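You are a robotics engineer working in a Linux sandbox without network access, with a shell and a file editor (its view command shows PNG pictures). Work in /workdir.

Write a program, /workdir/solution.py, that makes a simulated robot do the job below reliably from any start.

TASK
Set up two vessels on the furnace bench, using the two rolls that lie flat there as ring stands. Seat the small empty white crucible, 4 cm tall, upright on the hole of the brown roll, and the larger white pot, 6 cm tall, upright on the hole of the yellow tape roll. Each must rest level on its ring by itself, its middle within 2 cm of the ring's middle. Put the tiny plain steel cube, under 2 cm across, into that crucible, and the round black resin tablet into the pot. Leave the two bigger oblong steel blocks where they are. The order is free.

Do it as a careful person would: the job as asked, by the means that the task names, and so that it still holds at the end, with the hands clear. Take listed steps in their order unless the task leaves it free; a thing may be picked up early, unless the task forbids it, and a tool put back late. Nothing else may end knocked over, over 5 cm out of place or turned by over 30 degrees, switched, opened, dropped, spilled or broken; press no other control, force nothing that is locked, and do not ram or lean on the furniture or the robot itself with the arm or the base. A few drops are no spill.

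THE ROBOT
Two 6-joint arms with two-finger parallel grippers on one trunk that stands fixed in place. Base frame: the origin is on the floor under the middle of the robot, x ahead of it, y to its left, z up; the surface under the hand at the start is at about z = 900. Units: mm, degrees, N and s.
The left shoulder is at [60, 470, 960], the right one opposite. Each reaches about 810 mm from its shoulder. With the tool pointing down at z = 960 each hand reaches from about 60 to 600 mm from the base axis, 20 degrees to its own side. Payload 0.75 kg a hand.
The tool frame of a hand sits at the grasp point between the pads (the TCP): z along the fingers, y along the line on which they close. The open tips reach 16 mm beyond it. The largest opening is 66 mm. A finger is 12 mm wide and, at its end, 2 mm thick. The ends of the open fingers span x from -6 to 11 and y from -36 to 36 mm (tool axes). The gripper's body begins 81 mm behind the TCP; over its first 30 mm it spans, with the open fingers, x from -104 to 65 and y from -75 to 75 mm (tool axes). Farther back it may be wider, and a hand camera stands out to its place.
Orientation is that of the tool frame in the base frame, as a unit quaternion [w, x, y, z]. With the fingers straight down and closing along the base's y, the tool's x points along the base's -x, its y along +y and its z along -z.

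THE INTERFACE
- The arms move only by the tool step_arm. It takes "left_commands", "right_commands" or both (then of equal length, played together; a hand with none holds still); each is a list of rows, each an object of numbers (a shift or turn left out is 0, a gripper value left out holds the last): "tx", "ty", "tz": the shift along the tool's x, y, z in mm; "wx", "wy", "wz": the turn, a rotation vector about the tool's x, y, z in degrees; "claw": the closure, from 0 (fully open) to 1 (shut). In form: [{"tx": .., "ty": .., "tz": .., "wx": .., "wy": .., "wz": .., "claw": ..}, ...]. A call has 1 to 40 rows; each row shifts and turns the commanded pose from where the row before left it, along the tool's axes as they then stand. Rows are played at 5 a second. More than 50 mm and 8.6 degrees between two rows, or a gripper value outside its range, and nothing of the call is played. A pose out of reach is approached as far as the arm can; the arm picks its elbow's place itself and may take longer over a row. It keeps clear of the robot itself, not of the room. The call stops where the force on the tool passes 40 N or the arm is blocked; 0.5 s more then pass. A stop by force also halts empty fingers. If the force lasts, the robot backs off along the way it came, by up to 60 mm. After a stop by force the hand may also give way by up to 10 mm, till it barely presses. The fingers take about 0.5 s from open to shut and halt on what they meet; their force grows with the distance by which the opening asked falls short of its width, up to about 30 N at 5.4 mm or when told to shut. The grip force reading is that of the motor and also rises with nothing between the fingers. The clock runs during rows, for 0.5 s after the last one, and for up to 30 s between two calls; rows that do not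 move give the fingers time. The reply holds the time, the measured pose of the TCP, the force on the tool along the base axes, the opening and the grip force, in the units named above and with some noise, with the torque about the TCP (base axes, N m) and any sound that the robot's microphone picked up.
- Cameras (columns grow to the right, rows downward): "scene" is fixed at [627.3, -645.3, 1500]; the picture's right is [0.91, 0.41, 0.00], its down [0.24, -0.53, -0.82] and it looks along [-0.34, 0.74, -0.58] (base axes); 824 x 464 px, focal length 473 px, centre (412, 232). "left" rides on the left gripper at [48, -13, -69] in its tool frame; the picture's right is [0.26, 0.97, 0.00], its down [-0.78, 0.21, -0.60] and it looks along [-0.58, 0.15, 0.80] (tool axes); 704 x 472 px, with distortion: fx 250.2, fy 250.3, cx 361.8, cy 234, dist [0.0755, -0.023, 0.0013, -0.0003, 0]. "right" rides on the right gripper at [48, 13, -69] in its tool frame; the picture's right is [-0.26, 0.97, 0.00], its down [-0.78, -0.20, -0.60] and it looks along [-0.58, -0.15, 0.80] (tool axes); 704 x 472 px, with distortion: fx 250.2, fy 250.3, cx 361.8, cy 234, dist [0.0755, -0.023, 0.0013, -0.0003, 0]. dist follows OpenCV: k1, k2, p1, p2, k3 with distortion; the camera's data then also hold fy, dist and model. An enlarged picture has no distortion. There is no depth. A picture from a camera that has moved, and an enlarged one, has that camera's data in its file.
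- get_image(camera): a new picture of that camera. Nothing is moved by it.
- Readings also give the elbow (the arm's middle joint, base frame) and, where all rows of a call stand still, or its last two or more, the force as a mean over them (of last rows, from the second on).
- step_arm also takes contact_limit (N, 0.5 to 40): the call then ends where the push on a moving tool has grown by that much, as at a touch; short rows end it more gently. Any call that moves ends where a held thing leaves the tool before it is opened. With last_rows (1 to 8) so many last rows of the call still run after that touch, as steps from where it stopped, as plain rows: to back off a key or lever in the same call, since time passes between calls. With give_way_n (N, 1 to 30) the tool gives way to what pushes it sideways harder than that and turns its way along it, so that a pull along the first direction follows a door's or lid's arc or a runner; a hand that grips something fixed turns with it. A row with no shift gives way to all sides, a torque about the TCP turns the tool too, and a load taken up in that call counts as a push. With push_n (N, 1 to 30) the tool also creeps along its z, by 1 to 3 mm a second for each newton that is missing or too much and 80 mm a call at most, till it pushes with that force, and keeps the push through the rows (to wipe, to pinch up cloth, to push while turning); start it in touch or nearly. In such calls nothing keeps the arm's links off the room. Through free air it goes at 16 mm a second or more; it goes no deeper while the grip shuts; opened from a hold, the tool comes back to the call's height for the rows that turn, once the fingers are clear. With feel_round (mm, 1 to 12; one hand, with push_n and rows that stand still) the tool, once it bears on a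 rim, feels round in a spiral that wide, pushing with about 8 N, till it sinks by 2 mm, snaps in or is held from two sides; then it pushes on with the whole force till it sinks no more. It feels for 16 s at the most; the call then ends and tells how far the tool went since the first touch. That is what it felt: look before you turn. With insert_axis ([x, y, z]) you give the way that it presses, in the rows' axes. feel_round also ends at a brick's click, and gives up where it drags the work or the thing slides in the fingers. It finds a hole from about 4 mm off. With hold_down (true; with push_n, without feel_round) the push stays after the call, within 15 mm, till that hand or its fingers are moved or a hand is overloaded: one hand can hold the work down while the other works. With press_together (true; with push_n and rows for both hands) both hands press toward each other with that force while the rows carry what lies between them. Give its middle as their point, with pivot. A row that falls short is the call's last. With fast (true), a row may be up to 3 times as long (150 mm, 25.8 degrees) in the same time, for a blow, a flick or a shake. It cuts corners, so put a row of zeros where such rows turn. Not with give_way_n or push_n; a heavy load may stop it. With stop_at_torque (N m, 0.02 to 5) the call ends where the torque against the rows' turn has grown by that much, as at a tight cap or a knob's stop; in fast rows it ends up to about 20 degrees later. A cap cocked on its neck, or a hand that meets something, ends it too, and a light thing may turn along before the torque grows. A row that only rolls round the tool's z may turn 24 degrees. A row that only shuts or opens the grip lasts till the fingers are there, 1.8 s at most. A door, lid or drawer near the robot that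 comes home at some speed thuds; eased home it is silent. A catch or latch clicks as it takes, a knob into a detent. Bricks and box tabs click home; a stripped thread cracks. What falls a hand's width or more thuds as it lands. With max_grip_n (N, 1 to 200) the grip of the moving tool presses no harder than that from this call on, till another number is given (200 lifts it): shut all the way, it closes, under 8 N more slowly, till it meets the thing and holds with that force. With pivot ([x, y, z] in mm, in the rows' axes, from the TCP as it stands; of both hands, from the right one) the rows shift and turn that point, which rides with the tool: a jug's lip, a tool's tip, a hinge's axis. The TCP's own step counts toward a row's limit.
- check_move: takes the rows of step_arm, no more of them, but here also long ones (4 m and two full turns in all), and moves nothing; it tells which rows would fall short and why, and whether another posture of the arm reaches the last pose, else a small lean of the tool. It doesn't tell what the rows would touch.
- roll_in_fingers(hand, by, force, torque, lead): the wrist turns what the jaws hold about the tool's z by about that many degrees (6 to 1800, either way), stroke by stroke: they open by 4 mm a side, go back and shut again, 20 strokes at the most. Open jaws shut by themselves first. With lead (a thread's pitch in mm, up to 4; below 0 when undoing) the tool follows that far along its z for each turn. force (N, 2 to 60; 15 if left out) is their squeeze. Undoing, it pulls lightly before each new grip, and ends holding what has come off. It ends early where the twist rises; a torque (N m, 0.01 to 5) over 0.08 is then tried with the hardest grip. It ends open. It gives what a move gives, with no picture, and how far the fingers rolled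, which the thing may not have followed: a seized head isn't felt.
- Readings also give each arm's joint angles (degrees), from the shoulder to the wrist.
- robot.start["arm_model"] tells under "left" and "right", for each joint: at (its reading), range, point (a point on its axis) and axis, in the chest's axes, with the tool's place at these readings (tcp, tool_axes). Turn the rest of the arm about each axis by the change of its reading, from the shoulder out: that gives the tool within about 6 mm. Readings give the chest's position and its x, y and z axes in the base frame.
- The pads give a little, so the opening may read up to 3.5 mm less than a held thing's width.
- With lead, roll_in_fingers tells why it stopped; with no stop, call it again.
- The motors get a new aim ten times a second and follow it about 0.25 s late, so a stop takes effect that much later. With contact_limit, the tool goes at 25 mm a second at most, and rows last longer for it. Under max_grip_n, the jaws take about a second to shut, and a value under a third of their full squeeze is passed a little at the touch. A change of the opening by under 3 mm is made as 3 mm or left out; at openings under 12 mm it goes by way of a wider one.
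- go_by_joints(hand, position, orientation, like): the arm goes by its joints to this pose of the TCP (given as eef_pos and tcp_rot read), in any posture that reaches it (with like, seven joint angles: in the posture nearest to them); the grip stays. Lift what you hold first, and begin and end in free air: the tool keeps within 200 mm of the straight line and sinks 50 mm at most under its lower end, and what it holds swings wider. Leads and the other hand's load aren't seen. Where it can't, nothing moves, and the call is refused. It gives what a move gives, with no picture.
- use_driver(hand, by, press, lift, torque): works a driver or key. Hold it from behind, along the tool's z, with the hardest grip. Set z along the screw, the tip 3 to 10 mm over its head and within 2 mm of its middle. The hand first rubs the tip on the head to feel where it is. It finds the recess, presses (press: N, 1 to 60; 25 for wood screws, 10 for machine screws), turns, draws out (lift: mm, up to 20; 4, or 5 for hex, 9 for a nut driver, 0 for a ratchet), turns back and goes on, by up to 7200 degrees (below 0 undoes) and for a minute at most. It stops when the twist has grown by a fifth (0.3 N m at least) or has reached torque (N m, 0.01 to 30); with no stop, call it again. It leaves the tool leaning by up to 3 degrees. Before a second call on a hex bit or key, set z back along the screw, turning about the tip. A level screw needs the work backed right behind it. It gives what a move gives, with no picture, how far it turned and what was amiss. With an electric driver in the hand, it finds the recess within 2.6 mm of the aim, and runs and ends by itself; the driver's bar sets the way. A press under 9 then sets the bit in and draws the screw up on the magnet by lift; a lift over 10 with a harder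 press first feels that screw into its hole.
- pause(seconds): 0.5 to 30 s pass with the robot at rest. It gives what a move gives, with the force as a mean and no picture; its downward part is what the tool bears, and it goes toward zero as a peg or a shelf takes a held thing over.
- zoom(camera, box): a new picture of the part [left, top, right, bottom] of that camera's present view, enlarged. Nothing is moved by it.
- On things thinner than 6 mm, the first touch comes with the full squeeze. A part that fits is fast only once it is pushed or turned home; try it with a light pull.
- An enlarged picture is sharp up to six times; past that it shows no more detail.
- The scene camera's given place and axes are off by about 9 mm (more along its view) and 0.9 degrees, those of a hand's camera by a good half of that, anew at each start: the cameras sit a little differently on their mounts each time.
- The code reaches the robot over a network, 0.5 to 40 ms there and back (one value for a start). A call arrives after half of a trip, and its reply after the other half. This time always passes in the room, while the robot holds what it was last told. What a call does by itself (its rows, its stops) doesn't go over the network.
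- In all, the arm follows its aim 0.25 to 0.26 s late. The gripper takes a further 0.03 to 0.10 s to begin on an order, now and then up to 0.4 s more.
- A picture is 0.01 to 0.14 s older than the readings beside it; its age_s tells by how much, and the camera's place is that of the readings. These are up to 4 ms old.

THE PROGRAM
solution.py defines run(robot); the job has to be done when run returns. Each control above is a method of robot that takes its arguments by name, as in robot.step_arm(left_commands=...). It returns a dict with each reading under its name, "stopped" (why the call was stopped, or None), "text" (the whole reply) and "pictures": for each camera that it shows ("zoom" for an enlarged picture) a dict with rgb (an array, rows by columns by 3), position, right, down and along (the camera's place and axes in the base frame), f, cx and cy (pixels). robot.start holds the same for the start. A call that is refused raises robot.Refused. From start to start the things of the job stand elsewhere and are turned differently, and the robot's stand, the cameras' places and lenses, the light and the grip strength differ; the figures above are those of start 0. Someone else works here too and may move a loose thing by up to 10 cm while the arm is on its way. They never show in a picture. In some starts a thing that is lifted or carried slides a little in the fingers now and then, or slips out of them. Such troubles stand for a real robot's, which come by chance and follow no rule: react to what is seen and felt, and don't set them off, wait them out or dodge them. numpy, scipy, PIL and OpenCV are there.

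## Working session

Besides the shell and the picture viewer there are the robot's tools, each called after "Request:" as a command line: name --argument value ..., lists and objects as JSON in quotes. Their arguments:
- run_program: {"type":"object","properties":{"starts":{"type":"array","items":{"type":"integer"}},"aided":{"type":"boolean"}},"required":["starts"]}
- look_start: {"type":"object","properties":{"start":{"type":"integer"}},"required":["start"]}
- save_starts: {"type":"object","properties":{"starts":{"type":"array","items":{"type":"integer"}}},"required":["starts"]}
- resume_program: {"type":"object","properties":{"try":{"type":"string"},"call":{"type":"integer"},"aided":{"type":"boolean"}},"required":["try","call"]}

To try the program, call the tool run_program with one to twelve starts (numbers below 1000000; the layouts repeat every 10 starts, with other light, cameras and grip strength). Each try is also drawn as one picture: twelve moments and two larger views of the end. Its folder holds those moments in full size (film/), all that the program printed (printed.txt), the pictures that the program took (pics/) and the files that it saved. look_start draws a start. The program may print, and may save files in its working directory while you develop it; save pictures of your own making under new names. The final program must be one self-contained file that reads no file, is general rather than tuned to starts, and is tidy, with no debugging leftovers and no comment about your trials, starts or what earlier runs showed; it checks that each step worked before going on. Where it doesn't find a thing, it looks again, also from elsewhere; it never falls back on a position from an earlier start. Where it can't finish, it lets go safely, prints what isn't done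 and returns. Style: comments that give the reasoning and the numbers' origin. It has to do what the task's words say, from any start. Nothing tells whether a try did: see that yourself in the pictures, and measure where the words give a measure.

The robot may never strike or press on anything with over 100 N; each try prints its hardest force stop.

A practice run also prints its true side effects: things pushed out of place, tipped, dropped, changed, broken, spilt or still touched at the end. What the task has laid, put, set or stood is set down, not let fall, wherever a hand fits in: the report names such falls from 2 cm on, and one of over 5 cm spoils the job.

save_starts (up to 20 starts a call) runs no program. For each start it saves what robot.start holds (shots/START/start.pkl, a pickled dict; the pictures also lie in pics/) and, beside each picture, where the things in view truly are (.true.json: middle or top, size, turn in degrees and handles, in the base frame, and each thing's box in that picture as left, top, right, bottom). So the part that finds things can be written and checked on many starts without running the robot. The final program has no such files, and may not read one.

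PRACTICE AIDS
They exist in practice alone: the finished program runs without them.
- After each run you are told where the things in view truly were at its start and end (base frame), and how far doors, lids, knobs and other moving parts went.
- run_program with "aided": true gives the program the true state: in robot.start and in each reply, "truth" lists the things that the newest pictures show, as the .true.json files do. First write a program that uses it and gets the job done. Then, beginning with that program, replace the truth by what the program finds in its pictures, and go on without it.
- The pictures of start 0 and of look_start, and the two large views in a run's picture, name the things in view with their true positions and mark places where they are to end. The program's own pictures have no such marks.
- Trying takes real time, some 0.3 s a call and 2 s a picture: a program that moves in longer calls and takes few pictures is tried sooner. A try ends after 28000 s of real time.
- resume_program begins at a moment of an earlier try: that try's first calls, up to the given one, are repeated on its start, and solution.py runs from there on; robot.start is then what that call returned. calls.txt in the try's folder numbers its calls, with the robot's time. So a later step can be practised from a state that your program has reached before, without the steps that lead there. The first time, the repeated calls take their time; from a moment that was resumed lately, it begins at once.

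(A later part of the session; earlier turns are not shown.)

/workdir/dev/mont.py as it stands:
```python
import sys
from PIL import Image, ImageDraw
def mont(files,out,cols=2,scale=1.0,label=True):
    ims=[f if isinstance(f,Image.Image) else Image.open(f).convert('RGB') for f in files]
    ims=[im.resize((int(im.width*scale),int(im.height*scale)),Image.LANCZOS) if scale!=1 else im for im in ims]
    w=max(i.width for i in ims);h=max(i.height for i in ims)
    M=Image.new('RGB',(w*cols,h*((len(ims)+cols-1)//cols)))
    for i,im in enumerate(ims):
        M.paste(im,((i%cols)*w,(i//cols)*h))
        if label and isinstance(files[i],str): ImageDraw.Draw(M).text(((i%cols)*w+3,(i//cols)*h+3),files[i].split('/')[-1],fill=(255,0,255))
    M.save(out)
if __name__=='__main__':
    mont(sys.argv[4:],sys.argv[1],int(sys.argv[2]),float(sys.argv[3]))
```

Request:
run_program --starts '[110,111,112,113,114,115,116,117,118,119]' --aided false

```text
start 110: the program ran to its end; ended at 225 s after 120 calls; force stops 0; side effects: none; picture: runs/025_start110/film.png
truly, at the start (base frame, mm): crucible middle [427.0, -158.0, 920.0], turned 56.0 degrees; emery cloth roll middle [548.0, 8.0, 920.0], turned 18.0 degrees; dosing pot middle [382.0, 197.0, 930.0], turned 55.0 degrees; tape roll middle [305.0, 89.0, 925.0], turned -178.0 degrees; steel section middle [456.0, -288.0, 907.0], turned -49.0 degrees; resin tablet middle [419.0, -68.0, 911.0], turned -46.0 degrees; steel test block middle [340.0, -159.0, 908.0], turned -100.0 degrees; steel test block middle [340.0, -9.0, 908.0], turned -80.0 degrees; curing oven door middle [439.0, 383.0, 1207.0], turned to 0.0 degrees (shut 0.0, open 110.0); glued stud pair middle [320.0, 400.0, 938.0], turned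 90.0 degrees; quench furnace drop gate middle [638.0, -220.0, 1083.0], slid to 0.0 (shut 0.0, open 122.0); quench furnace heat switch middle [505.0, -422.0, 966.0], turned to 0.0 degrees (shut 0.0, open 90.0); quench pot middle [635.0, -220.0, 968.0], turned 90.0 degrees; quench furnace lid middle [681.0, -220.0, 1166.0], turned to -0.0 degrees (shut 0.0, open 100.0); curing oven heat dial middle [435.0, 451.0, 962.0], turned to -0.0 degrees (shut 0.0, open 180.0)
truly, at the end (base frame, mm): crucible middle [547.0, 8.0, 945.0], turned 86.0 degrees; emery cloth roll middle [547.0, 8.0, 920.0], turned 18.0 degrees; dosing pot middle [303.0, 86.0, 980.0], turned -6.0 degrees; tape roll middle [305.0, 89.0, 925.0], turned -178.0 degrees; steel section middle [548.0, 8.0, 938.0], turned 56.0 degrees; resin tablet middle [302.0, 86.0, 965.0], turned -61.0 degrees; curing oven door middle [439.0, 383.0, 1207.0], turned to 0.0 degrees (shut 0.0, open 110.0); quench furnace heat switch middle [505.0, -422.0, 966.0], turned to 0.0 degrees (shut 0.0, open 90.0); steel test block middle [340.0, -159.0, 908.0], turned -100.0 degrees
truly, parts that move: curing oven door turns from 0 (shut) to 110 (open) degrees: 0 at the start, 0 to 0 on the way, 0 at the end; quench furnace drop gate slides from 0 (shut) to 122 (open) mm: 0 at the start, 0 to 0 on the way, 0 at the end; quench furnace heat switch turns from 0 (shut) to 90 (open) degrees: 0 at the start, 0 to 0 on the way, 0 at the end; quench furnace lid turns from 0 (shut) to 100 (open) degrees: -0 at the start, -0 to -0 on the way, -0 at the end; curing oven heat dial turns from 0 (shut) to 180 (open) degrees: -0 at the start, -0 to -0 on the way, -0 at the end; curing oven power switch turns from 0 (shut) to 90 (open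) degrees: 0 at the start, 0 to 0 on the way, 0 at the end
right hand: the cube to the crucible
right hand: the crucible to the brown roll
left hand: the pot to the yellow roll
left hand: the tablet to the pot
Both vessels are seated and filled.

start 111: the program ran to its end; ended at 273 s after 145 calls; force stops 0; side effects: none; picture: runs/025_start111/film.png
truly, at the start (base frame, mm): crucible middle [277.0, -429.0, 920.0], turned -3.0 degrees; emery cloth roll middle [448.0, -209.0, 920.0], turned -65.0 degrees; dosing pot middle [323.0, 202.0, 930.0], turned -91.0 degrees; tape roll middle [397.0, 13.0, 925.0], turned 161.0 degrees; steel section middle [499.0, -374.0, 907.0], turned 83.0 degrees; resin tablet middle [274.0, -86.0, 911.0], turned 164.0 degrees; curing oven door middle [439.0, 383.0, 1207.0], turned to 0.0 degrees (shut 0.0, open 110.0); glued stud pair middle [330.0, 500.0, 938.0], turned 90.0 degrees; glued stud pair middle [320.0, 400.0, 938.0], turned 90.0 degrees; curing oven heat dial middle [435.0, 451.0, 962.0], turned to 0.0 degrees (shut 0.0, open 180.0); curing oven power switch middle [435.0, 569.0, 962.0], turned to 0.0 degrees (shut 0.0, open 90.0); steel test block middle [340.0, -240.0, 908.0], turned -100.0 degrees; quench furnace heat switch middle [505.0, -422.0, 966.0], turned to 0.0 degrees (shut 0.0, open 90.0); steel test block middle [340.0, -90.0, 908.0], turned -80.0 degrees; quench furnace drop gate middle [638.0, -220.0, 1083.0], slid to 0.0 (shut 0.0, open 122.0); quench furnace lid middle [681.0, -220.0, 1166.0], turned to -0.0 degrees (shut 0.0, open 100.0)
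truly, at the end (base frame, mm): crucible middle [449.0, -209.0, 945.0], turned -19.0 degrees; emery cloth roll middle [449.0, -209.0, 920.0], turned -65.0 degrees; dosing pot middle [396.0, 13.0, 980.0], turned -92.0 degrees; tape roll middle [397.0, 13.0, 925.0], turned 161.0 degrees; steel section middle [450.0, -209.0, 938.0], turned 99.0 degrees; resin tablet middle [392.0, 17.0, 965.0], turned 178.0 degrees; glued stud pair middle [330.0, 500.0, 938.0], turned 90.0 degrees; glued stud pair middle [320.0, 400.0, 938.0], turned 90.0 degrees; curing oven door middle [439.0, 383.0, 1207.0], turned to 0.0 degrees (shut 0.0, open 110.0); quench furnace heat switch middle [505.0, -422.0, 966.0], turned to 0.0 degrees (shut 0.0, open 90.0); steel test block middle [340.0, -240.0, 908.0], turned -100.0 degrees
truly, parts that move: curing oven door turns from 0 (shut) to 110 (open) degrees: 0 at the start, 0 to 0 on the way, 0 at the end; curing oven heat dial turns from 0 (shut) to 180 (open) degrees: 0 at the start, 0 to 0 on the way, 0 at the end; curing oven power switch turns from 0 (shut) to 90 (open) degrees: 0 at the start, 0 to 0 on the way, 0 at the end; quench furnace heat switch turns from 0 (shut) to 90 (open) degrees: 0 at the start, 0 to 0 on the way, 0 at the end; quench furnace drop gate slides from 0 (shut) to 122 (open) mm: 0 at the start, 0 to 0 on the way, 0 at the end; quench furnace lid turns from 0 (shut) to 100 (open) degrees: -0 at the start, -0 to -0 on the way, -0 at the end
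right hand: the crucible to the brown roll
right hand: the cube to the crucible
from near by, the cube lies otherwise than was thought
right hand: the cube to the crucible
left hand: the tablet to the pot
left hand: the pot to the yellow roll
Both vessels are seated and filled.

start 112: the program ran to its end; ended at 233 s after 136 calls; force stops 0; side effects: none; picture: runs/025_start112/film.png
truly, at the start (base frame, mm): crucible middle [571.0, -327.0, 920.0], turned -76.0 degrees; emery cloth roll middle [542.0, -131.0, 920.0], turned 179.0 degrees; dosing pot middle [459.0, 187.0, 930.0], turned -82.0 degrees; tape roll middle [481.0, 56.0, 925.0], turned -160.0 degrees; steel section middle [498.0, -340.0, 907.0], turned 90.0 degrees; resin tablet middle [397.0, -132.0, 911.0], turned -61.0 degrees; steel test block middle [440.0, -194.0, 908.0], turned -100.0 degrees; steel test block middle [440.0, -44.0, 908.0], turned -80.0 degrees; curing oven door middle [539.0, 333.0, 1207.0], turned to 0.0 degrees (shut 0.0, open 110.0); glued stud pair middle [420.0, 350.0, 938.0], turned 90.0 degrees; glued stud pair middle [430.0, 450.0, 938.0], turned 90.0 degrees; quench furnace drop gate middle [738.0, -270.0, 1083.0], slid to 0.0 (shut 0.0, open 122.0); curing oven heat dial middle [535.0, 401.0, 962.0], turned to -0.0 degrees (shut 0.0, open 180.0)
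truly, at the end (base frame, mm): crucible middle [543.0, -130.0, 945.0], turned -100.0 degrees; emery cloth roll middle [543.0, -131.0, 920.0], turned 179.0 degrees; dosing pot middle [479.0, 56.0, 980.0], turned -97.0 degrees; tape roll middle [481.0, 56.0, 925.0], turned -160.0 degrees; steel section middle [543.0, -131.0, 938.0], turned 43.0 degrees; resin tablet middle [482.0, 50.0, 972.0], turned 39.0 degrees; curing oven door middle [539.0, 333.0, 1207.0], turned to 0.0 degrees (shut 0.0, open 110.0); steel test block middle [440.0, -194.0, 908.0], turned -100.0 degrees; quench furnace heat switch middle [605.0, -472.0, 966.0], turned to -0.0 degrees (shut 0.0, open 90.0)
truly, parts that move: curing oven door turns from 0 (shut) to 110 (open) degrees: 0 at the start, 0 to 0 on the way, 0 at the end; quench furnace drop gate slides from 0 (shut) to 122 (open) mm: 0 at the start, 0 to 0 on the way, 0 at the end; curing oven heat dial turns from 0 (shut) to 180 (open) degrees: -0 at the start, -0 to -0 on the way, -0 at the end; curing oven power switch turns from 0 (shut) to 90 (open) degrees: 0 at the start, 0 to 0 on the way, 0 at the end; quench furnace lid turns from 0 (shut) to 100 (open) degrees: -0 at the start, -0 to -0 on the way, -0 at the end; quench furnace heat switch turns from 0 (shut) to 90 (open) degrees: -0 at the start, -0 to -0 on the way, -0 at the end
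right hand: the crucible to the brown roll
right hand: the cube to the crucible
left hand: the tablet to the pot
left hand: the pot to the yellow roll
Both vessels are seated and filled.

start 113: the program ran to its end; ended at 277 s after 187 calls; force stops 3, the hardest at 40 N; side effects: none; picture: runs/025_start113/film.png
truly, at the start (base frame, mm): crucible middle [429.0, -288.0, 920.0], turned 62.0 degrees; emery cloth roll middle [621.0, -3.0, 920.0], turned -109.0 degrees; dosing pot middle [424.0, 269.0, 930.0], turned 17.0 degrees; tape roll middle [484.0, 40.0, 925.0], turned 0.0 degrees; steel section middle [541.0, -266.0, 907.0], turned -10.0 degrees; resin tablet middle [415.0, -129.0, 911.0], turned -94.0 degrees; steel test block middle [390.0, -188.0, 908.0], turned -100.0 degrees; steel test block middle [390.0, -38.0, 908.0], turned -80.0 degrees; curing oven door middle [489.0, 333.0, 1207.0], turned to 0.0 degrees (shut 0.0, open 110.0); glued stud pair middle [370.0, 350.0, 938.0], turned 90.0 degrees; curing oven heat dial middle [485.0, 401.0, 962.0], turned to 0.0 degrees (shut 0.0, open 180.0); glued stud pair middle [380.0, 450.0, 938.0], turned 90.0 degrees
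truly, at the end (base frame, mm): crucible middle [621.0, -4.0, 945.0], turned 27.0 degrees; emery cloth roll middle [621.0, -4.0, 920.0], turned -109.0 degrees; dosing pot middle [483.0, 42.0, 980.0], turned -14.0 degrees; tape roll middle [484.0, 40.0, 925.0], turned 0.0 degrees; steel section middle [620.0, -4.0, 938.0], turned -166.0 degrees; resin tablet middle [485.0, 40.0, 965.0], turned -62.0 degrees; glued stud pair middle [380.0, 450.0, 938.0], turned 90.0 degrees; glued stud pair middle [370.0, 350.0, 938.0], turned 90.0 degrees; curing oven power switch middle [485.0, 519.0, 962.0], turned to -0.0 degrees (shut 0.0, open 90.0); curing oven door middle [489.0, 333.0, 1207.0], turned to 0.0 degrees (shut 0.0, open 110.0); curing oven heat dial middle [485.0, 401.0, 962.0], turned to 0.0 degrees (shut 0.0, open 180.0); quench furnace heat switch middle [555.0, -472.0, 966.0], turned to 0.0 degrees (shut 0.0, open 90.0); steel test block middle [390.0, -188.0, 908.0], turned -100.0 degrees
truly, parts that move: curing oven door turns from 0 (shut) to 110 (open) degrees: 0 at the start, 0 to 0 on the way, 0 at the end; curing oven heat dial turns from 0 (shut) to 180 (open) degrees: 0 at the start, 0 to 0 on the way, 0 at the end; curing oven power switch turns from 0 (shut) to 90 (open) degrees: -0 at the start, -0 to -0 on the way, -0 at the end; quench furnace drop gate slides from 0 (shut) to 122 (open) mm: 0 at the start, 0 to 0 on the way, 0 at the end; quench furnace lid turns from 0 (shut) to 100 (open) degrees: -0 at the start, -0 to -0 on the way, -0 at the end; quench furnace heat switch turns from 0 (shut) to 90 (open) degrees: 0 at the start, 0 to 0 on the way, 0 at the end
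right hand: the cube to the crucible
from near by, the cube lies otherwise than was thought
right hand: the cube to the crucible
right hand: the crucible to the brown roll
right hand: the crucible to the brown roll
the right arm stopped: stopped in row 5 (right hand): the force on the tool passed its limit at 40 N (the readings are from after the stop); the commanded pose is now the measured one
the right arm stopped: stopped in row 3 (right hand): the force on the tool passed its limit at 40 N (the readings are from after the stop); the commanded pose is now the measured one
the right arm stopped: stopped in row 2 (right hand): the force on the tool passed its limit at 40 N (the readings are from after the stop); the commanded pose is now the measured one
right hand: the crucible to the brown roll
left hand: the tablet to the pot
left hand: the pot to the yellow roll
Both vessels are seated and filled.

start 114: the program ran to its end; ended at 212 s after 133 calls; force stops 0; side effects: none; picture: runs/025_start114/film.png
truly, at the start (base frame, mm): crucible middle [367.0, -331.0, 920.0], turned 77.0 degrees; emery cloth roll middle [490.0, -144.0, 920.0], turned 77.0 degrees; dosing pot middle [411.0, 138.0, 930.0], turned -137.0 degrees; tape roll middle [500.0, -2.0, 925.0], turned -101.0 degrees; steel section middle [537.0, -311.0, 907.0], turned 143.0 degrees; resin tablet middle [364.0, -131.0, 911.0], turned -86.0 degrees; glued stud pair middle [380.0, 450.0, 938.0], turned 90.0 degrees; curing oven door middle [489.0, 333.0, 1207.0], turned to 0.0 degrees (shut 0.0, open 110.0); glued stud pair middle [370.0, 350.0, 938.0], turned 90.0 degrees; steel test block middle [390.0, -226.0, 908.0], turned -100.0 degrees; curing oven power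 switch middle [485.0, 519.0, 962.0], turned to 0.0 degrees (shut 0.0, open 90.0); curing oven heat dial middle [485.0, 401.0, 962.0], turned to -0.0 degrees (shut 0.0, open 180.0); steel test block middle [390.0, -76.0, 908.0], turned -80.0 degrees; quench furnace drop gate middle [688.0, -270.0, 1083.0], slid to 0.0 (shut 0.0, open 122.0); quench pot middle [685.0, -270.0, 968.0], turned 90.0 degrees
truly, at the end (base frame, mm): crucible middle [490.0, -144.0, 945.0], turned 84.0 degrees; emery cloth roll middle [490.0, -144.0, 920.0], turned 77.0 degrees; dosing pot middle [500.0, -3.0, 980.0], turned -152.0 degrees; tape roll middle [500.0, -2.0, 925.0], turned -101.0 degrees; steel section middle [490.0, -144.0, 939.0], turned -69.0 degrees; resin tablet middle [500.0, -1.0, 965.0], turned 8.0 degrees; glued stud pair middle [380.0, 450.0, 938.0], turned 90.0 degrees; glued stud pair middle [370.0, 350.0, 938.0], turned 90.0 degrees; curing oven door middle [489.0, 333.0, 1207.0], turned to 0.0 degrees (shut 0.0, open 110.0); steel test block middle [390.0, -226.0, 908.0], turned -100.0 degrees; quench furnace heat switch middle [555.0, -472.0, 966.0], turned to 0.0 degrees (shut 0.0, open 90.0)
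truly, parts that move: curing oven door turns from 0 (shut) to 110 (open) degrees: 0 at the start, 0 to 0 on the way, 0 at the end; curing oven power switch turns from 0 (shut) to 90 (open) degrees: 0 at the start, 0 to 0 on the way, 0 at the end; curing oven heat dial turns from 0 (shut) to 180 (open) degrees: -0 at the start, -0 to -0 on the way, -0 at the end; quench furnace drop gate slides from 0 (shut) to 122 (open) mm: 0 at the start, 0 to 0 on the way, 0 at the end; quench furnace lid turns from 0 (shut) to 100 (open) degrees: -0 at the start, -0 to -0 on the way, -0 at the end; quench furnace heat switch turns from 0 (shut) to 90 (open) degrees: 0 at the start, 0 to 0 on the way, 0 at the end
right hand: the cube to the crucible
the cube is not where it was
right hand: the cube to the crucible
from near by, the cube lies otherwise than was thought
right hand: the cube to the crucible
right hand: the crucible to the brown roll
left hand: the tablet to the pot
right hand: the pot to the yellow roll
Both vessels are seated and filled.

start 115: the program ran to its end; ended at 208 s after 120 calls; force stops 0; side effects: none; picture: runs/025_start115/film.png
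truly, at the start (base frame, mm): crucible middle [465.0, -211.0, 920.0], turned -30.0 degrees; emery cloth roll middle [584.0, 34.0, 920.0], turned 83.0 degrees; dosing pot middle [400.0, 307.0, 930.0], turned 91.0 degrees; tape roll middle [345.0, 143.0, 925.0], turned 83.0 degrees; steel section middle [371.0, -150.0, 907.0], turned -164.0 degrees; resin tablet middle [282.0, 10.0, 911.0], turned -15.0 degrees; steel test block middle [389.0, -100.0, 908.0], turned -100.0 degrees; steel test block middle [389.0, 50.0, 908.0], turned -80.0 degrees; curing oven door middle [439.0, 383.0, 1207.0], turned to 0.0 degrees (shut 0.0, open 110.0); glued stud pair middle [320.0, 400.0, 938.0], turned 90.0 degrees; quench furnace drop gate middle [638.0, -220.0, 1083.0], slid to 0.0 (shut 0.0, open 122.0); curing oven heat dial middle [435.0, 451.0, 962.0], turned to -0.0 degrees (shut 0.0, open 180.0); quench furnace lid middle [681.0, -220.0, 1166.0], turned to -0.0 degrees (shut 0.0, open 100.0); quench pot middle [635.0, -220.0, 968.0], turned 90.0 degrees; glued stud pair middle [330.0, 500.0, 938.0], turned 90.0 degrees; quench furnace heat switch middle [505.0, -422.0, 966.0], turned to 0.0 degrees (shut 0.0, open 90.0)
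truly, at the end (base frame, mm): crucible middle [583.0, 33.0, 945.0], turned 10.0 degrees; emery cloth roll middle [583.0, 33.0, 920.0], turned 83.0 degrees; dosing pot middle [347.0, 144.0, 980.0], turned 60.0 degrees; tape roll middle [346.0, 143.0, 925.0], turned 83.0 degrees; resin tablet middle [347.0, 144.0, 972.0], turned -165.0 degrees; glued stud pair middle [330.0, 500.0, 938.0], turned 90.0 degrees; glued stud pair middle [320.0, 400.0, 938.0], turned 90.0 degrees; curing oven door middle [439.0, 383.0, 1207.0], turned to 0.0 degrees (shut 0.0, open 110.0); curing oven heat dial middle [435.0, 451.0, 962.0], turned to -0.0 degrees (shut 0.0, open 180.0); curing oven power switch middle [435.0, 569.0, 962.0], turned to -0.0 degrees (shut 0.0, open 90.0); quench furnace heat switch middle [505.0, -422.0, 966.0], turned to 0.0 degrees (shut 0.0, open 90.0)
truly, parts that move: curing oven door turns from 0 (shut) to 110 (open) degrees: 0 at the start, 0 to 0 on the way, 0 at the end; quench furnace drop gate slides from 0 (shut) to 122 (open) mm: 0 at the start, 0 to 0 on the way, 0 at the end; curing oven heat dial turns from 0 (shut) to 180 (open) degrees: -0 at the start, -0 to -0 on the way, -0 at the end; quench furnace lid turns from 0 (shut) to 100 (open) degrees: -0 at the start, -0 to -0 on the way, -0 at the end; quench furnace heat switch turns from 0 (shut) to 90 (open) degrees: 0 at the start, 0 to 0 on the way, 0 at the end; curing oven power switch turns from 0 (shut) to 90 (open) degrees: -0 at the start, -0 to -0 on the way, -0 at the end
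right hand: the cube to the crucible
right hand: the crucible to the brown roll
left hand: the pot to the yellow roll
left hand: the tablet to the pot
the left arm stopped: stopped in row 8 (left hand): the held thing left the tool; the commanded pose is now the measured one
the tablet has slipped out of the fingers
left hand: the tablet to the pot
the left arm stopped: stopped in row 3 (left hand): the held thing left the tool; the commanded pose is now the measured one
Both vessels are seated and filled.

start 116: the program ran to its end; ended at 169 s after 129 calls; force stops 0; side effects: none; picture: runs/025_start116/film.png
truly, at the start (base frame, mm): crucible middle [480.0, -248.0, 920.0], turned -14.0 degrees; emery cloth roll middle [538.0, 5.0, 920.0], turned -11.0 degrees; dosing pot middle [414.0, 236.0, 930.0], turned -133.0 degrees; tape roll middle [391.0, 100.0, 925.0], turned 90.0 degrees; steel section middle [546.0, -106.0, 907.0], turned 132.0 degrees; resin tablet middle [471.0, -96.0, 911.0], turned -98.0 degrees; steel test block middle [401.0, -150.0, 908.0], turned -100.0 degrees; steel test block middle [401.0, 0.0, 908.0], turned -80.0 degrees; glued stud pair middle [420.0, 350.0, 938.0], turned 90.0 degrees; curing oven door middle [539.0, 333.0, 1207.0], turned to 0.0 degrees (shut 0.0, open 110.0); glued stud pair middle [430.0, 450.0, 938.0], turned 90.0 degrees
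truly, at the end (base frame, mm): crucible middle [537.0, 5.0, 945.0], turned 28.0 degrees; emery cloth roll middle [537.0, 5.0, 920.0], turned -11.0 degrees; dosing pot middle [391.0, 100.0, 980.0], turned -163.0 degrees; tape roll middle [391.0, 100.0, 925.0], turned 90.0 degrees; steel section middle [538.0, 5.0, 937.0], turned 163.0 degrees; resin tablet middle [389.0, 104.0, 965.0], turned -129.0 degrees; glued stud pair middle [430.0, 450.0, 938.0], turned 90.0 degrees; glued stud pair middle [420.0, 350.0, 938.0], turned 90.0 degrees; curing oven door middle [539.0, 333.0, 1207.0], turned to 0.0 degrees (shut 0.0, open 110.0); quench furnace heat switch middle [605.0, -472.0, 966.0], turned to -0.0 degrees (shut 0.0, open 90.0); steel test block middle [401.0, -150.0, 908.0], turned -100.0 degrees
truly, parts that move: curing oven door turns from 0 (shut) to 110 (open) degrees: 0 at the start, 0 to 0 on the way, 0 at the end; curing oven power switch turns from 0 (shut) to 90 (open) degrees: 0 at the start, 0 to 0 on the way, 0 at the end; quench furnace drop gate slides from 0 (shut) to 122 (open) mm: 0 at the start, 0 to 0 on the way, 0 at the end; quench furnace lid turns from 0 (shut) to 100 (open) degrees: -0 at the start, -0 to -0 on the way, -0 at the end; quench furnace heat switch turns from 0 (shut) to 90 (open) degrees: -0 at the start, -0 to -0 on the way, -0 at the end; curing oven heat dial turns from 0 (shut) to 180 (open) degrees: -0 at the start, -0 to -0 on the way, -0 at the end
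right hand: the cube to the crucible
from near by, the cube lies otherwise than was thought
right hand: the cube to the crucible
right hand: the crucible to the brown roll
left hand: the tablet to the pot
left hand: the pot to the yellow roll
Both vessels are seated and filled.

start 117: the program ran to its end; ended at 168 s after 114 calls; force stops 0; side effects: none; picture: runs/025_start117/film.png
truly, at the start (base frame, mm): crucible middle [351.0, -197.0, 920.0], turned 15.0 degrees; emery cloth roll middle [510.0, -48.0, 920.0], turned 49.0 degrees; dosing pot middle [350.0, 333.0, 930.0], turned 90.0 degrees; tape roll middle [334.0, 211.0, 925.0], turned -89.0 degrees; steel section middle [427.0, -300.0, 907.0], turned 125.0 degrees; resin tablet middle [317.0, -90.0, 911.0], turned 167.0 degrees; steel test block middle [390.0, 51.0, 908.0], turned -80.0 degrees; steel test block middle [390.0, -99.0, 908.0], turned -100.0 degrees; quench furnace heat switch middle [555.0, -272.0, 966.0], turned to -0.0 degrees (shut 0.0, open 90.0); quench furnace drop gate middle [688.0, -70.0, 1083.0], slid to 0.0 (shut 0.0, open 122.0)
truly, at the end (base frame, mm): crucible middle [511.0, -48.0, 945.0], turned -31.0 degrees; emery cloth roll middle [511.0, -48.0, 920.0], turned 49.0 degrees; dosing pot middle [334.0, 210.0, 980.0], turned 63.0 degrees; tape roll middle [334.0, 211.0, 925.0], turned -89.0 degrees; steel section middle [511.0, -49.0, 937.0], turned -166.0 degrees; glued stud pair middle [370.0, 550.0, 938.0], turned 90.0 degrees; curing oven door middle [489.0, 533.0, 1207.0], turned to 0.0 degrees (shut 0.0, open 110.0); quench furnace heat switch middle [555.0, -272.0, 966.0], turned to -0.0 degrees (shut 0.0, open 90.0)
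truly, parts that move: quench furnace heat switch turns from 0 (shut) to 90 (open) degrees: -0 at the start, -0 to -0 on the way, -0 at the end; quench furnace drop gate slides from 0 (shut) to 122 (open) mm: 0 at the start, 0 to 0 on the way, 0 at the end; curing oven door turns from 0 (shut) to 110 (open) degrees: 0 at the start, 0 to 0 on the way, 0 at the end; curing oven heat dial turns from 0 (shut) to 180 (open) degrees: -0 at the start, -0 to -0 on the way, -0 at the end; curing oven power switch turns from 0 (shut) to 90 (open) degrees: -0 at the start, -0 to -0 on the way, -0 at the end; quench furnace lid turns from 0 (shut) to 100 (open) degrees: -0 at the start, -0 to -0 on the way, -0 at the end
right hand: the cube to the crucible
from near by, the cube lies otherwise than was thought
right hand: the cube to the crucible
right hand: the crucible to the brown roll
left hand: the tablet to the pot
left hand: the pot to the yellow roll
Both vessels are seated and filled.

start 118: the program ran to its end; ended at 381 s after 188 calls; force stops 0; side effects: none; picture: runs/025_start118/film.png
truly, at the start (base frame, mm): crucible middle [503.0, -239.0, 920.0], turned -175.0 degrees; emery cloth roll middle [630.0, 40.0, 920.0], turned -8.0 degrees; dosing pot middle [497.0, 323.0, 930.0], turned -165.0 degrees; tape roll middle [456.0, 168.0, 925.0], turned 31.0 degrees; steel section middle [379.0, -139.0, 907.0], turned -143.0 degrees; resin tablet middle [399.0, 1.0, 911.0], turned 81.0 degrees; curing oven door middle [539.0, 333.0, 1207.0], turned to 0.0 degrees (shut 0.0, open 110.0); glued stud pair middle [420.0, 350.0, 938.0], turned 90.0 degrees; steel test block middle [440.0, 64.0, 908.0], turned -80.0 degrees; curing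 oven heat dial middle [535.0, 401.0, 962.0], turned to -0.0 degrees (shut 0.0, open 180.0); steel test block middle [440.0, -86.0, 908.0], turned -100.0 degrees; quench furnace heat switch middle [605.0, -472.0, 966.0], turned to 0.0 degrees (shut 0.0, open 90.0)
truly, at the end (base frame, mm): crucible middle [628.0, 39.0, 945.0], turned -83.0 degrees; emery cloth roll middle [628.0, 39.0, 920.0], turned -7.0 degrees; dosing pot middle [457.0, 168.0, 980.0], turned -170.0 degrees; tape roll middle [456.0, 168.0, 925.0], turned 31.0 degrees; resin tablet middle [459.0, 172.0, 965.0], turned 100.0 degrees; curing oven power switch middle [535.0, 519.0, 962.0], turned to -0.0 degrees (shut 0.0, open 90.0); curing oven door middle [539.0, 333.0, 1207.0], turned to 0.0 degrees (shut 0.0, open 110.0); curing oven heat dial middle [535.0, 401.0, 962.0], turned to -0.0 degrees (shut 0.0, open 180.0); quench furnace heat switch middle [605.0, -472.0, 966.0], turned to 0.0 degrees (shut 0.0, open 90.0)
truly, parts that move: curing oven door turns from 0 (shut) to 110 (open) degrees: 0 at the start, 0 to 0 on the way, 0 at the end; curing oven heat dial turns from 0 (shut) to 180 (open) degrees: -0 at the start, -0 to -0 on the way, -0 at the end; quench furnace heat switch turns from 0 (shut) to 90 (open) degrees: 0 at the start, 0 to 0 on the way, 0 at the end; curing oven power switch turns from 0 (shut) to 90 (open) degrees: -0 at the start, -0 to -0 on the way, -0 at the end; quench furnace drop gate slides from 0 (shut) to 122 (open) mm: 0 at the start, 0 to 0 on the way, 0 at the end; quench furnace lid turns from 0 (shut) to 100 (open) degrees: -0 at the start, -0 to -0 on the way, -0 at the end
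right hand: the cube to the crucible
from near by, the cube lies otherwise than was thought
right hand: the cube to the crucible
right hand: the crucible to the brown roll
left hand: the pot to a free spot
right hand: the tablet to the pot
left hand: the pot to the yellow roll
a thing has moved
left hand: the pot to the yellow roll
Both vessels are seated and filled.

start 119: the program ran to its end; ended at 235 s after 168 calls; force stops 0; side effects: none; picture: runs/025_start119/film.png
truly, at the start (base frame, mm): crucible middle [381.0, -507.0, 920.0], turned 26.0 degrees; emery cloth roll middle [545.0, -71.0, 920.0], turned 178.0 degrees; dosing pot middle [428.0, 173.0, 930.0], turned -57.0 degrees; tape roll middle [392.0, -21.0, 925.0], turned 60.0 degrees; steel section middle [472.0, -476.0, 907.0], turned -109.0 degrees; resin tablet middle [330.0, -304.0, 911.0], turned 168.0 degrees; curing oven door middle [489.0, 333.0, 1207.0], turned to 0.0 degrees (shut 0.0, open 110.0); glued stud pair middle [380.0, 450.0, 938.0], turned 90.0 degrees; glued stud pair middle [370.0, 350.0, 938.0], turned 90.0 degrees; curing oven power switch middle [485.0, 519.0, 962.0], turned to 0.0 degrees (shut 0.0, open 90.0); curing oven heat dial middle [485.0, 401.0, 962.0], turned to -0.0 degrees (shut 0.0, open 180.0); steel test block middle [390.0, -279.0, 908.0], turned -100.0 degrees; steel test block middle [390.0, -129.0, 908.0], turned -80.0 degrees; quench furnace heat switch middle [555.0, -472.0, 966.0], turned to 0.0 degrees (shut 0.0, open 90.0); quench furnace drop gate middle [688.0, -270.0, 1083.0], slid to 0.0 (shut 0.0, open 122.0); quench furnace lid middle [731.0, -270.0, 1166.0], turned to -0.0 degrees (shut 0.0, open 100.0)
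truly, at the end (base frame, mm): crucible middle [545.0, -71.0, 945.0], turned 57.0 degrees; emery cloth roll middle [545.0, -71.0, 920.0], turned 178.0 degrees; dosing pot middle [392.0, -21.0, 980.0], turned -118.0 degrees; tape roll middle [392.0, -21.0, 925.0], turned 61.0 degrees; resin tablet middle [395.0, -20.0, 965.0], turned -162.0 degrees; glued stud pair middle [380.0, 450.0, 938.0], turned 90.0 degrees; glued stud pair middle [370.0, 350.0, 938.0], turned 90.0 degrees; curing oven door middle [489.0, 333.0, 1207.0], turned to 0.0 degrees (shut 0.0, open 110.0); steel test block middle [390.0, -279.0, 908.0], turned -100.0 degrees; quench furnace heat switch middle [555.0, -472.0, 966.0], turned to 0.0 degrees (shut 0.0, open 90.0); steel test block middle [390.0, -129.0, 908.0], turned -80.0 degrees
truly, parts that move: curing oven door turns from 0 (shut) to 110 (open) degrees: 0 at the start, 0 to 0 on the way, 0 at the end; curing oven power switch turns from 0 (shut) to 90 (open) degrees: 0 at the start, 0 to 0 on the way, 0 at the end; curing oven heat dial turns from 0 (shut) to 180 (open) degrees: -0 at the start, -0 to -0 on the way, -0 at the end; quench furnace heat switch turns from 0 (shut) to 90 (open) degrees: 0 at the start, 0 to 0 on the way, 0 at the end; quench furnace drop gate slides from 0 (shut) to 122 (open) mm: 0 at the start, 0 to 0 on the way, 0 at the end; quench furnace lid turns from 0 (shut) to 100 (open) degrees: -0 at the start, -0 to -0 on the way, -0 at the end
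right hand: the cube to the crucible
the crucible is not where it was
the crucible is not where it was
the crucible is not where it was
right hand: the crucible to the brown roll
from near by, the crucible lies otherwise than was thought
right hand: the cube to the crucible
right hand: the crucible to the brown roll
the right arm stopped: stopped in row 6 (right hand): the held thing left the tool; the commanded pose is now the measured one
the crucible has slipped out of the fingers
right hand: the crucible to the brown roll
left hand: the pot to the yellow roll
right hand: the tablet to the pot
Both vessels are seated and filled.
```

```bash
cd /workdir && export OMP_NUM_THREADS=1 && P=runs/024_start108/pics && python3 dev/mont.py /tmp/s108.png 3 0.66 $P/150_right.png $P/153_right.png $P/156_right.png $P/159_right.png $P/162_right.png $P/164_right.png $P/166_right.png $P/168_right.png $P/170_right.png && for n in 150 153 156 159 162 164 166 168 170 176; do python3 -c "
import json;d=json.load(open('$P/${n}_right.json'));print($n,{k:d[k] for k in d if k in('position','along','time_s')})"; done; head -c 1500 runs/024_start108/printed.txt
```

```text
150 {'position': [407.8, -187.1, 931.8], 'along': [0.9137, -0.3959, 0.0917]}
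153 {'position': [402.7, -187.0, 955.5], 'along': [0.9137, -0.3967, 0.0881]}
156 {'position': [544.5, -14.8, 983.9], 'along': [0.8072, 0.5829, 0.0927]}
159 {'position': [547.6, -17.1, 974.7], 'along': [0.809, 0.579, 0.101]}
162 {'position': [545.7, -19.0, 990.9], 'along': [0.8062, 0.5779, 0.1272]}
164 {'position': [546.3, -17.1, 972.3], 'along': [0.8015, 0.5658, 0.1937]}
166 {'position': [548.0, -18.6, 977.8], 'along': [0.8095, 0.5666, 0.1544]}
168 {'position': [548.7, -17.0, 978.7], 'along': [0.8065, 0.5742, 0.1408]}
170 {'position': [551.4, -13.1, 961.9], 'along': [0.809, 0.5715, 0.1376]}
176 {'position': [524.1, -42.7, 985.9], 'along': [0.8084, 0.5801, 0.1]}
right hand: the cube to the crucible
from near by, the cube lies otherwise than was thought
right hand: the cube to the crucible
right hand: the crucible to the brown roll
this hand cannot bring the crucible to the brown roll
this hand cannot bring the crucible to the brown roll
this hand cannot bring the crucible to the brown roll
right hand: the crucible to the brown roll
this hand cannot bring the crucible to the brown roll
this hand cannot bring the crucible to the brown roll
this hand cannot bring the crucible to the brown roll
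right hand: the crucible to the brown roll
this hand cannot bring the crucible to the brown roll
this hand cannot bring the crucible to the brown roll
this hand cannot bring the crucible to the brown roll
right hand: the crucible to the brown roll
the right arm stopped: stopped in row 2 (right hand): the force on the tool passed its limit at 40 N (the readings are from after the stop); the commanded pose is now the measured one
left hand: the pot to a free spot
right hand: the tablet to the pot
left hand: the pot to the yellow roll
Both vessels are seated and filled.
```

View /tmp/s108.png

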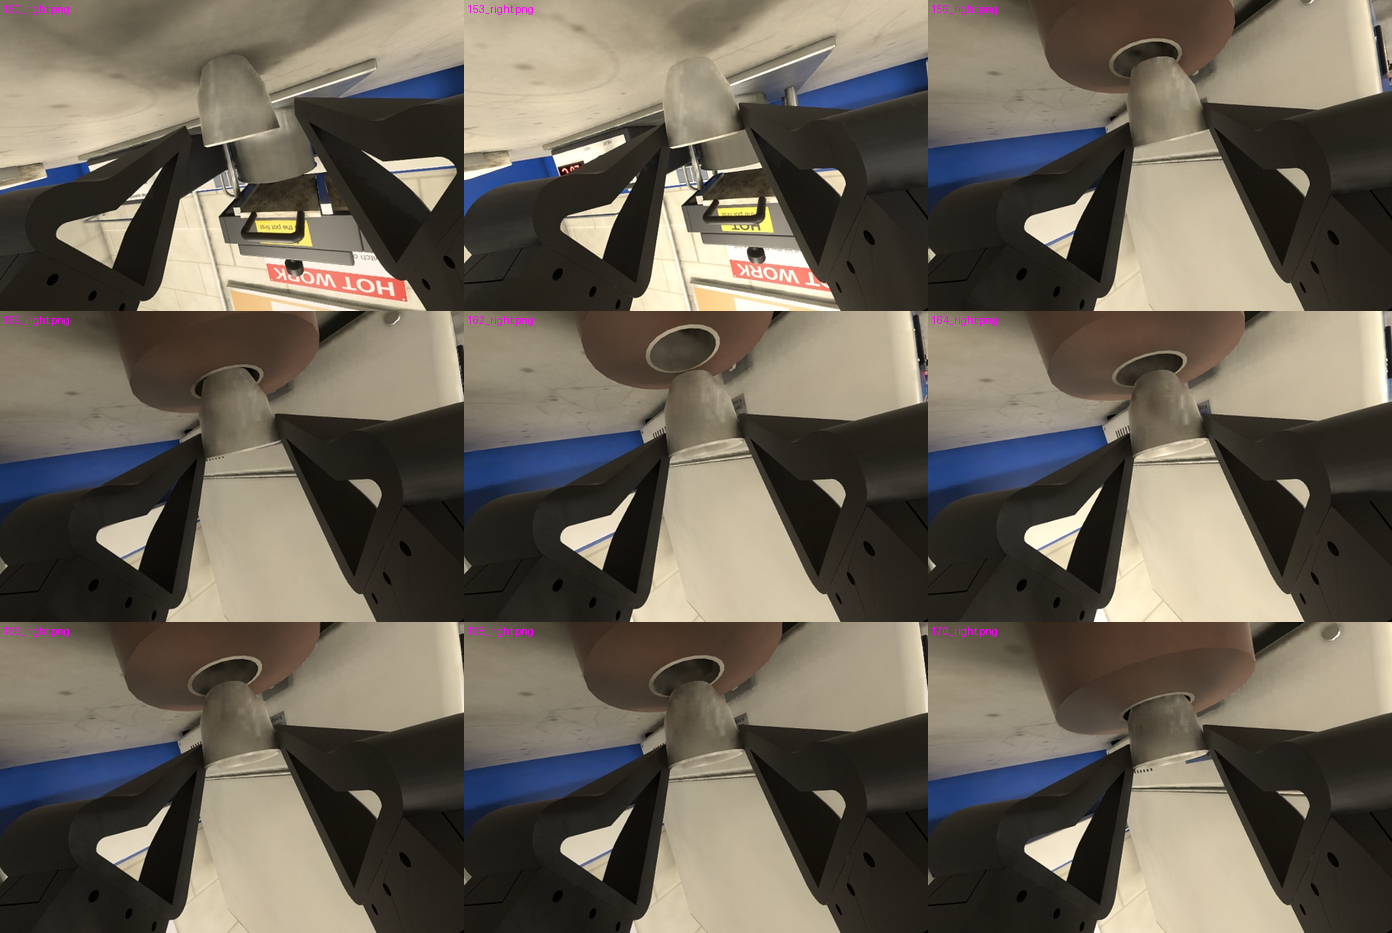

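```bash
cd /workdir && export OMP_NUM_THREADS=1 && python3 - <<'E'
import glob,sys
sys.path.insert(0,'dev')
from mont import mont
from PIL import Image, ImageDraw
ims=[]
for s in range(110,120):
    fs=sorted(glob.glob(f'runs/025_start{s}/pics/*.png'))
    print(s,[f.split('/')[-1][:-4] for f in fs[-16:]])
    for f in [f for f in fs if 'zoom' in f][-2:]:
        im=Image.open(f).convert('RGB'); w,h=im.size
        im=im.crop(((w-h)//2,0,(w+h)//2,h)).resize((330,330),Image.LANCZOS)
        ImageDraw.Draw(im).text((3,3),f'{s} {f.split("/")[-1]}',fill=(255,0,255)); ims.append(im)
mont(ims,'/tmp/ends2.png',4)
E
```

```text
110 ['102_left', '104_left', '106_left', '108_left', '114_left', '118_left', '120_left', '122_left', '125_left', '128_left', '131_left', '134_left', '140_left', '143_right', '146_zoom', '147_zoom']
111 ['128_left', '131_left', '134_left', '136_left', '139_left', '144_left', '148_left', '151_left', '154_left', '157_left', '160_left', '162_left', '165_left', '170_left', '173_zoom', '174_zoom']
112 ['122_left', '125_left', '131_left', '132_zoom', '134_left', '138_left', '140_left', '142_left', '144_left', '147_left', '150_left', '153_left', '155_left', '160_left', '163_zoom', '164_zoom']
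113 ['177_left', '179_left', '183_left', '188_left', '189_zoom', '192_left', '195_left', '197_left', '200_left', '203_left', '205_left', '207_left', '209_left', '215_left', '217_zoom', '218_zoom']
114 ['109_left', '113_left', '116_left', '121_left', '122_zoom', '125_left', '130_right', '133_right', '137_right', '140_right', '142_right', '147_right', '149_right', '154_right', '157_zoom', '158_zoom']
115 ['096_left', '099_left', '103_left', '105_left', '108_left', '111_zoom', '114_left', '116_left', '119_left', '122_left', '125_left', '127_left', '130_left', '136_left', '142_zoom', '143_zoom']
116 ['101_left', '105_left', '111_left', '115_left', '119_left', '124_left', '126_left', '132_left', '134_left', '137_left', '139_left', '142_left', '144_left', '150_left', '152_zoom', '153_zoom']
117 ['088_left', '092_left', '095_left', '098_left', '100_left', '106_left', '110_left', '112_left', '115_left', '119_left', '121_left', '124_left', '127_left', '132_left', '135_zoom', '136_zoom']
118 ['179_right', '184_left', '187_left', '189_left', '190_left', '195_left', '199_left', '202_left', '204_left', '207_left', '209_left', '211_left', '214_left', '219_left', '221_zoom', '222_zoom']
119 ['150_left', '152_left', '154_left', '158_left', '163_left', '168_right', '170_right', '172_right', '176_right', '178_right', '182_right', '186_right', '190_right', '195_right', '198_zoom', '199_zoom']
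```

View /tmp/ends2.png

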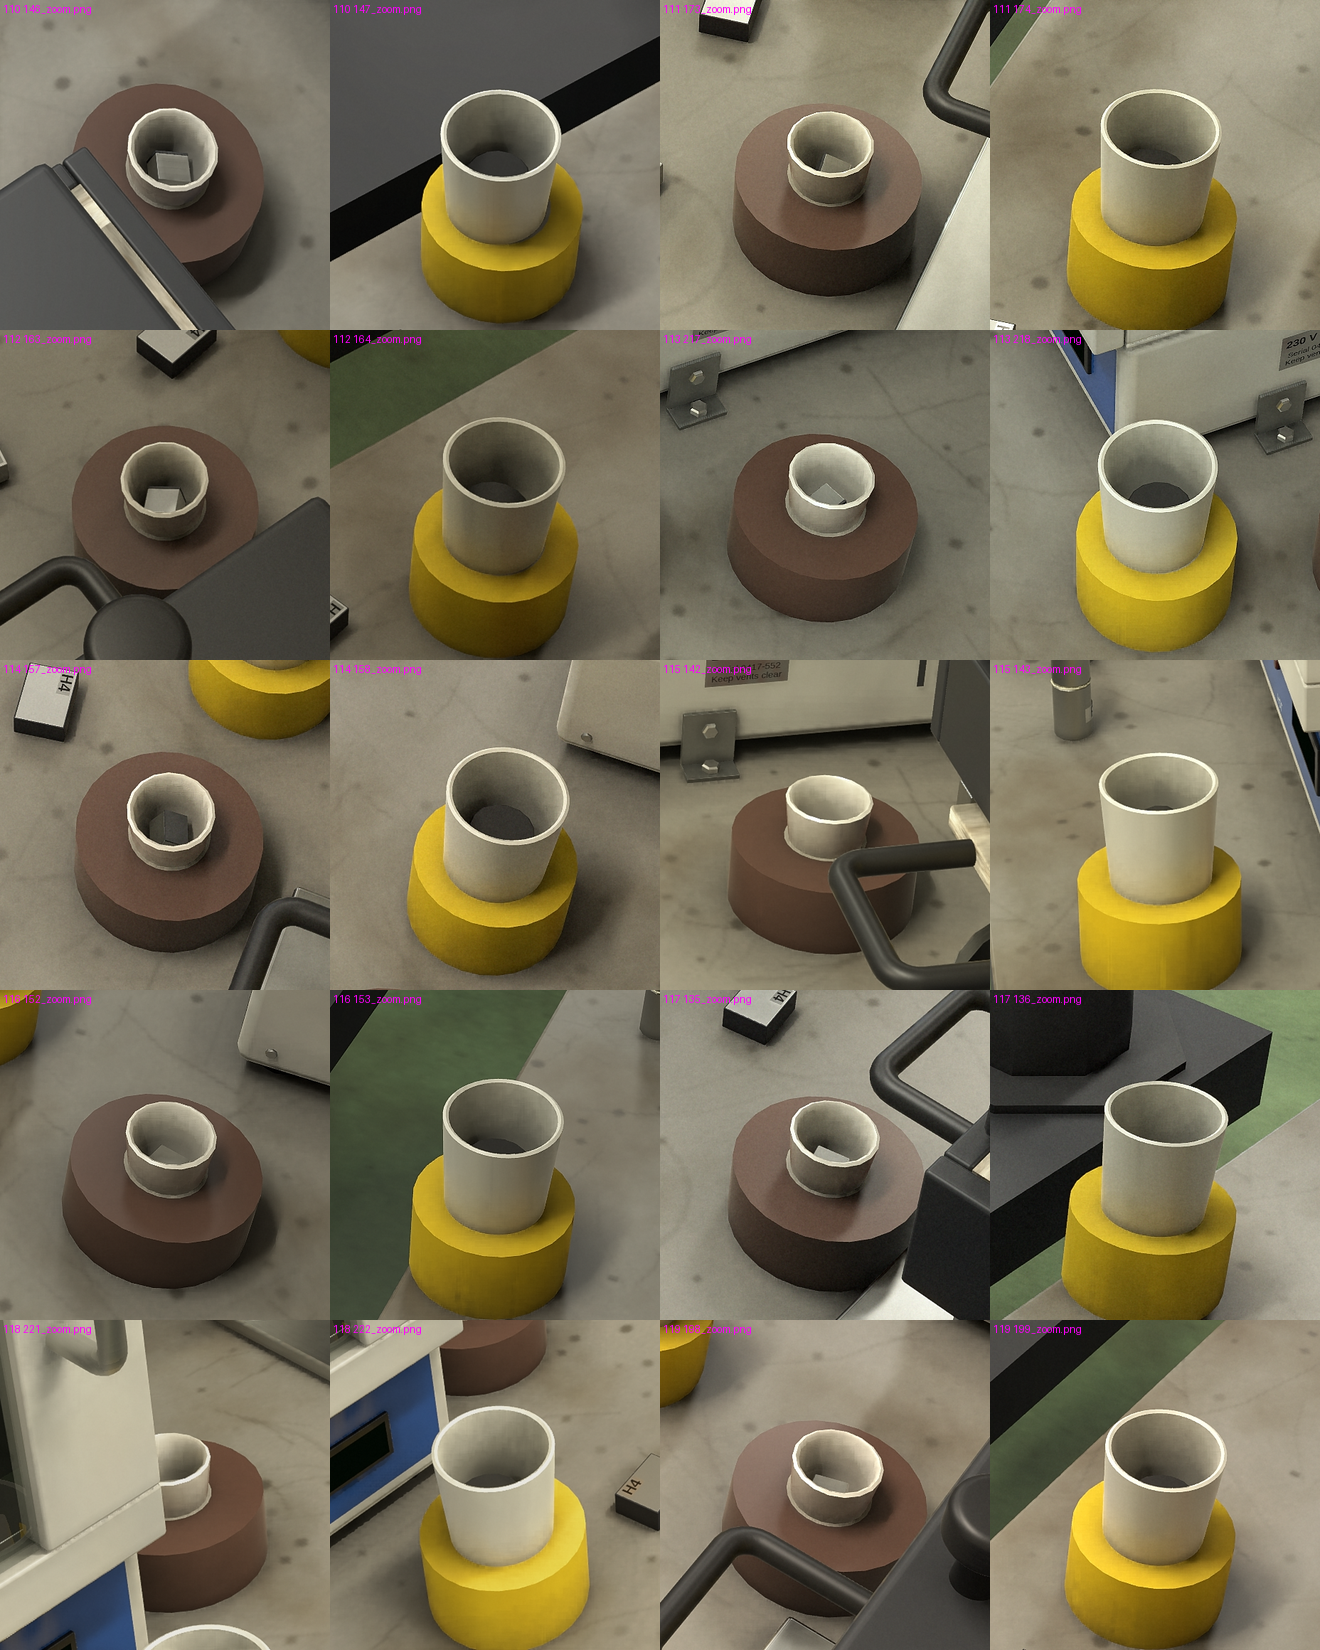

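```bash
cd /workdir && export OMP_NUM_THREADS=1 && for s in 115 118; do ls runs/025_start$s/pics/*_right.png | xargs -n1 basename | sed 's/_right.png//' | tr '\n' ' '; echo; done; python3 - <<'E'
import glob,sys,json
import numpy as np
sys.path.insert(0,'dev')
from mont import mont
from PIL import Image, ImageDraw
ims=[]
for s,cam,a,b in ((115,'right',0,None),(118,'right',0,None)):
    fs=sorted(glob.glob(f'runs/025_start{s}/pics/*_{cam}.png'))
    sel=fs[10:28] if s==118 else fs[-18:]
    for f in sel:
        im=Image.open(f).convert('RGB').crop((220,0,520,300)).resize((240,240),Image.LANCZOS)
        ImageDraw.Draw(im).text((3,3),f'{s} {f.split("/")[-1]}',fill=(255,0,255)); ims.append(im)
mont(ims,'/tmp/h1.png',6)
ims=[]
for s,n in ((117,12),(115,12)):
    for f in sorted(glob.glob(f'runs/025_start{s}/pics/*_left.png'))[-n:]:
        im=Image.open(f).convert('RGB').crop((200,0,540,340)).resize((240,240),Image.LANCZOS)
        ImageDraw.Draw(im).text((3,3),f'{s} {f.split("/")[-1]}',fill=(255,0,255)); ims.append(im)
mont(ims,'/tmp/h2.png',6)
E
```

```text
000 009 011 013 017 020 022 024 030 034 038 040 042 046 049 054 058 064 
000 013 016 019 022 032 033 037 041 044 046 050 052 055 060 062 068 072 074 076 080 082 085 091 097 105 144 149 154 157 160 162 165 170 179 
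```

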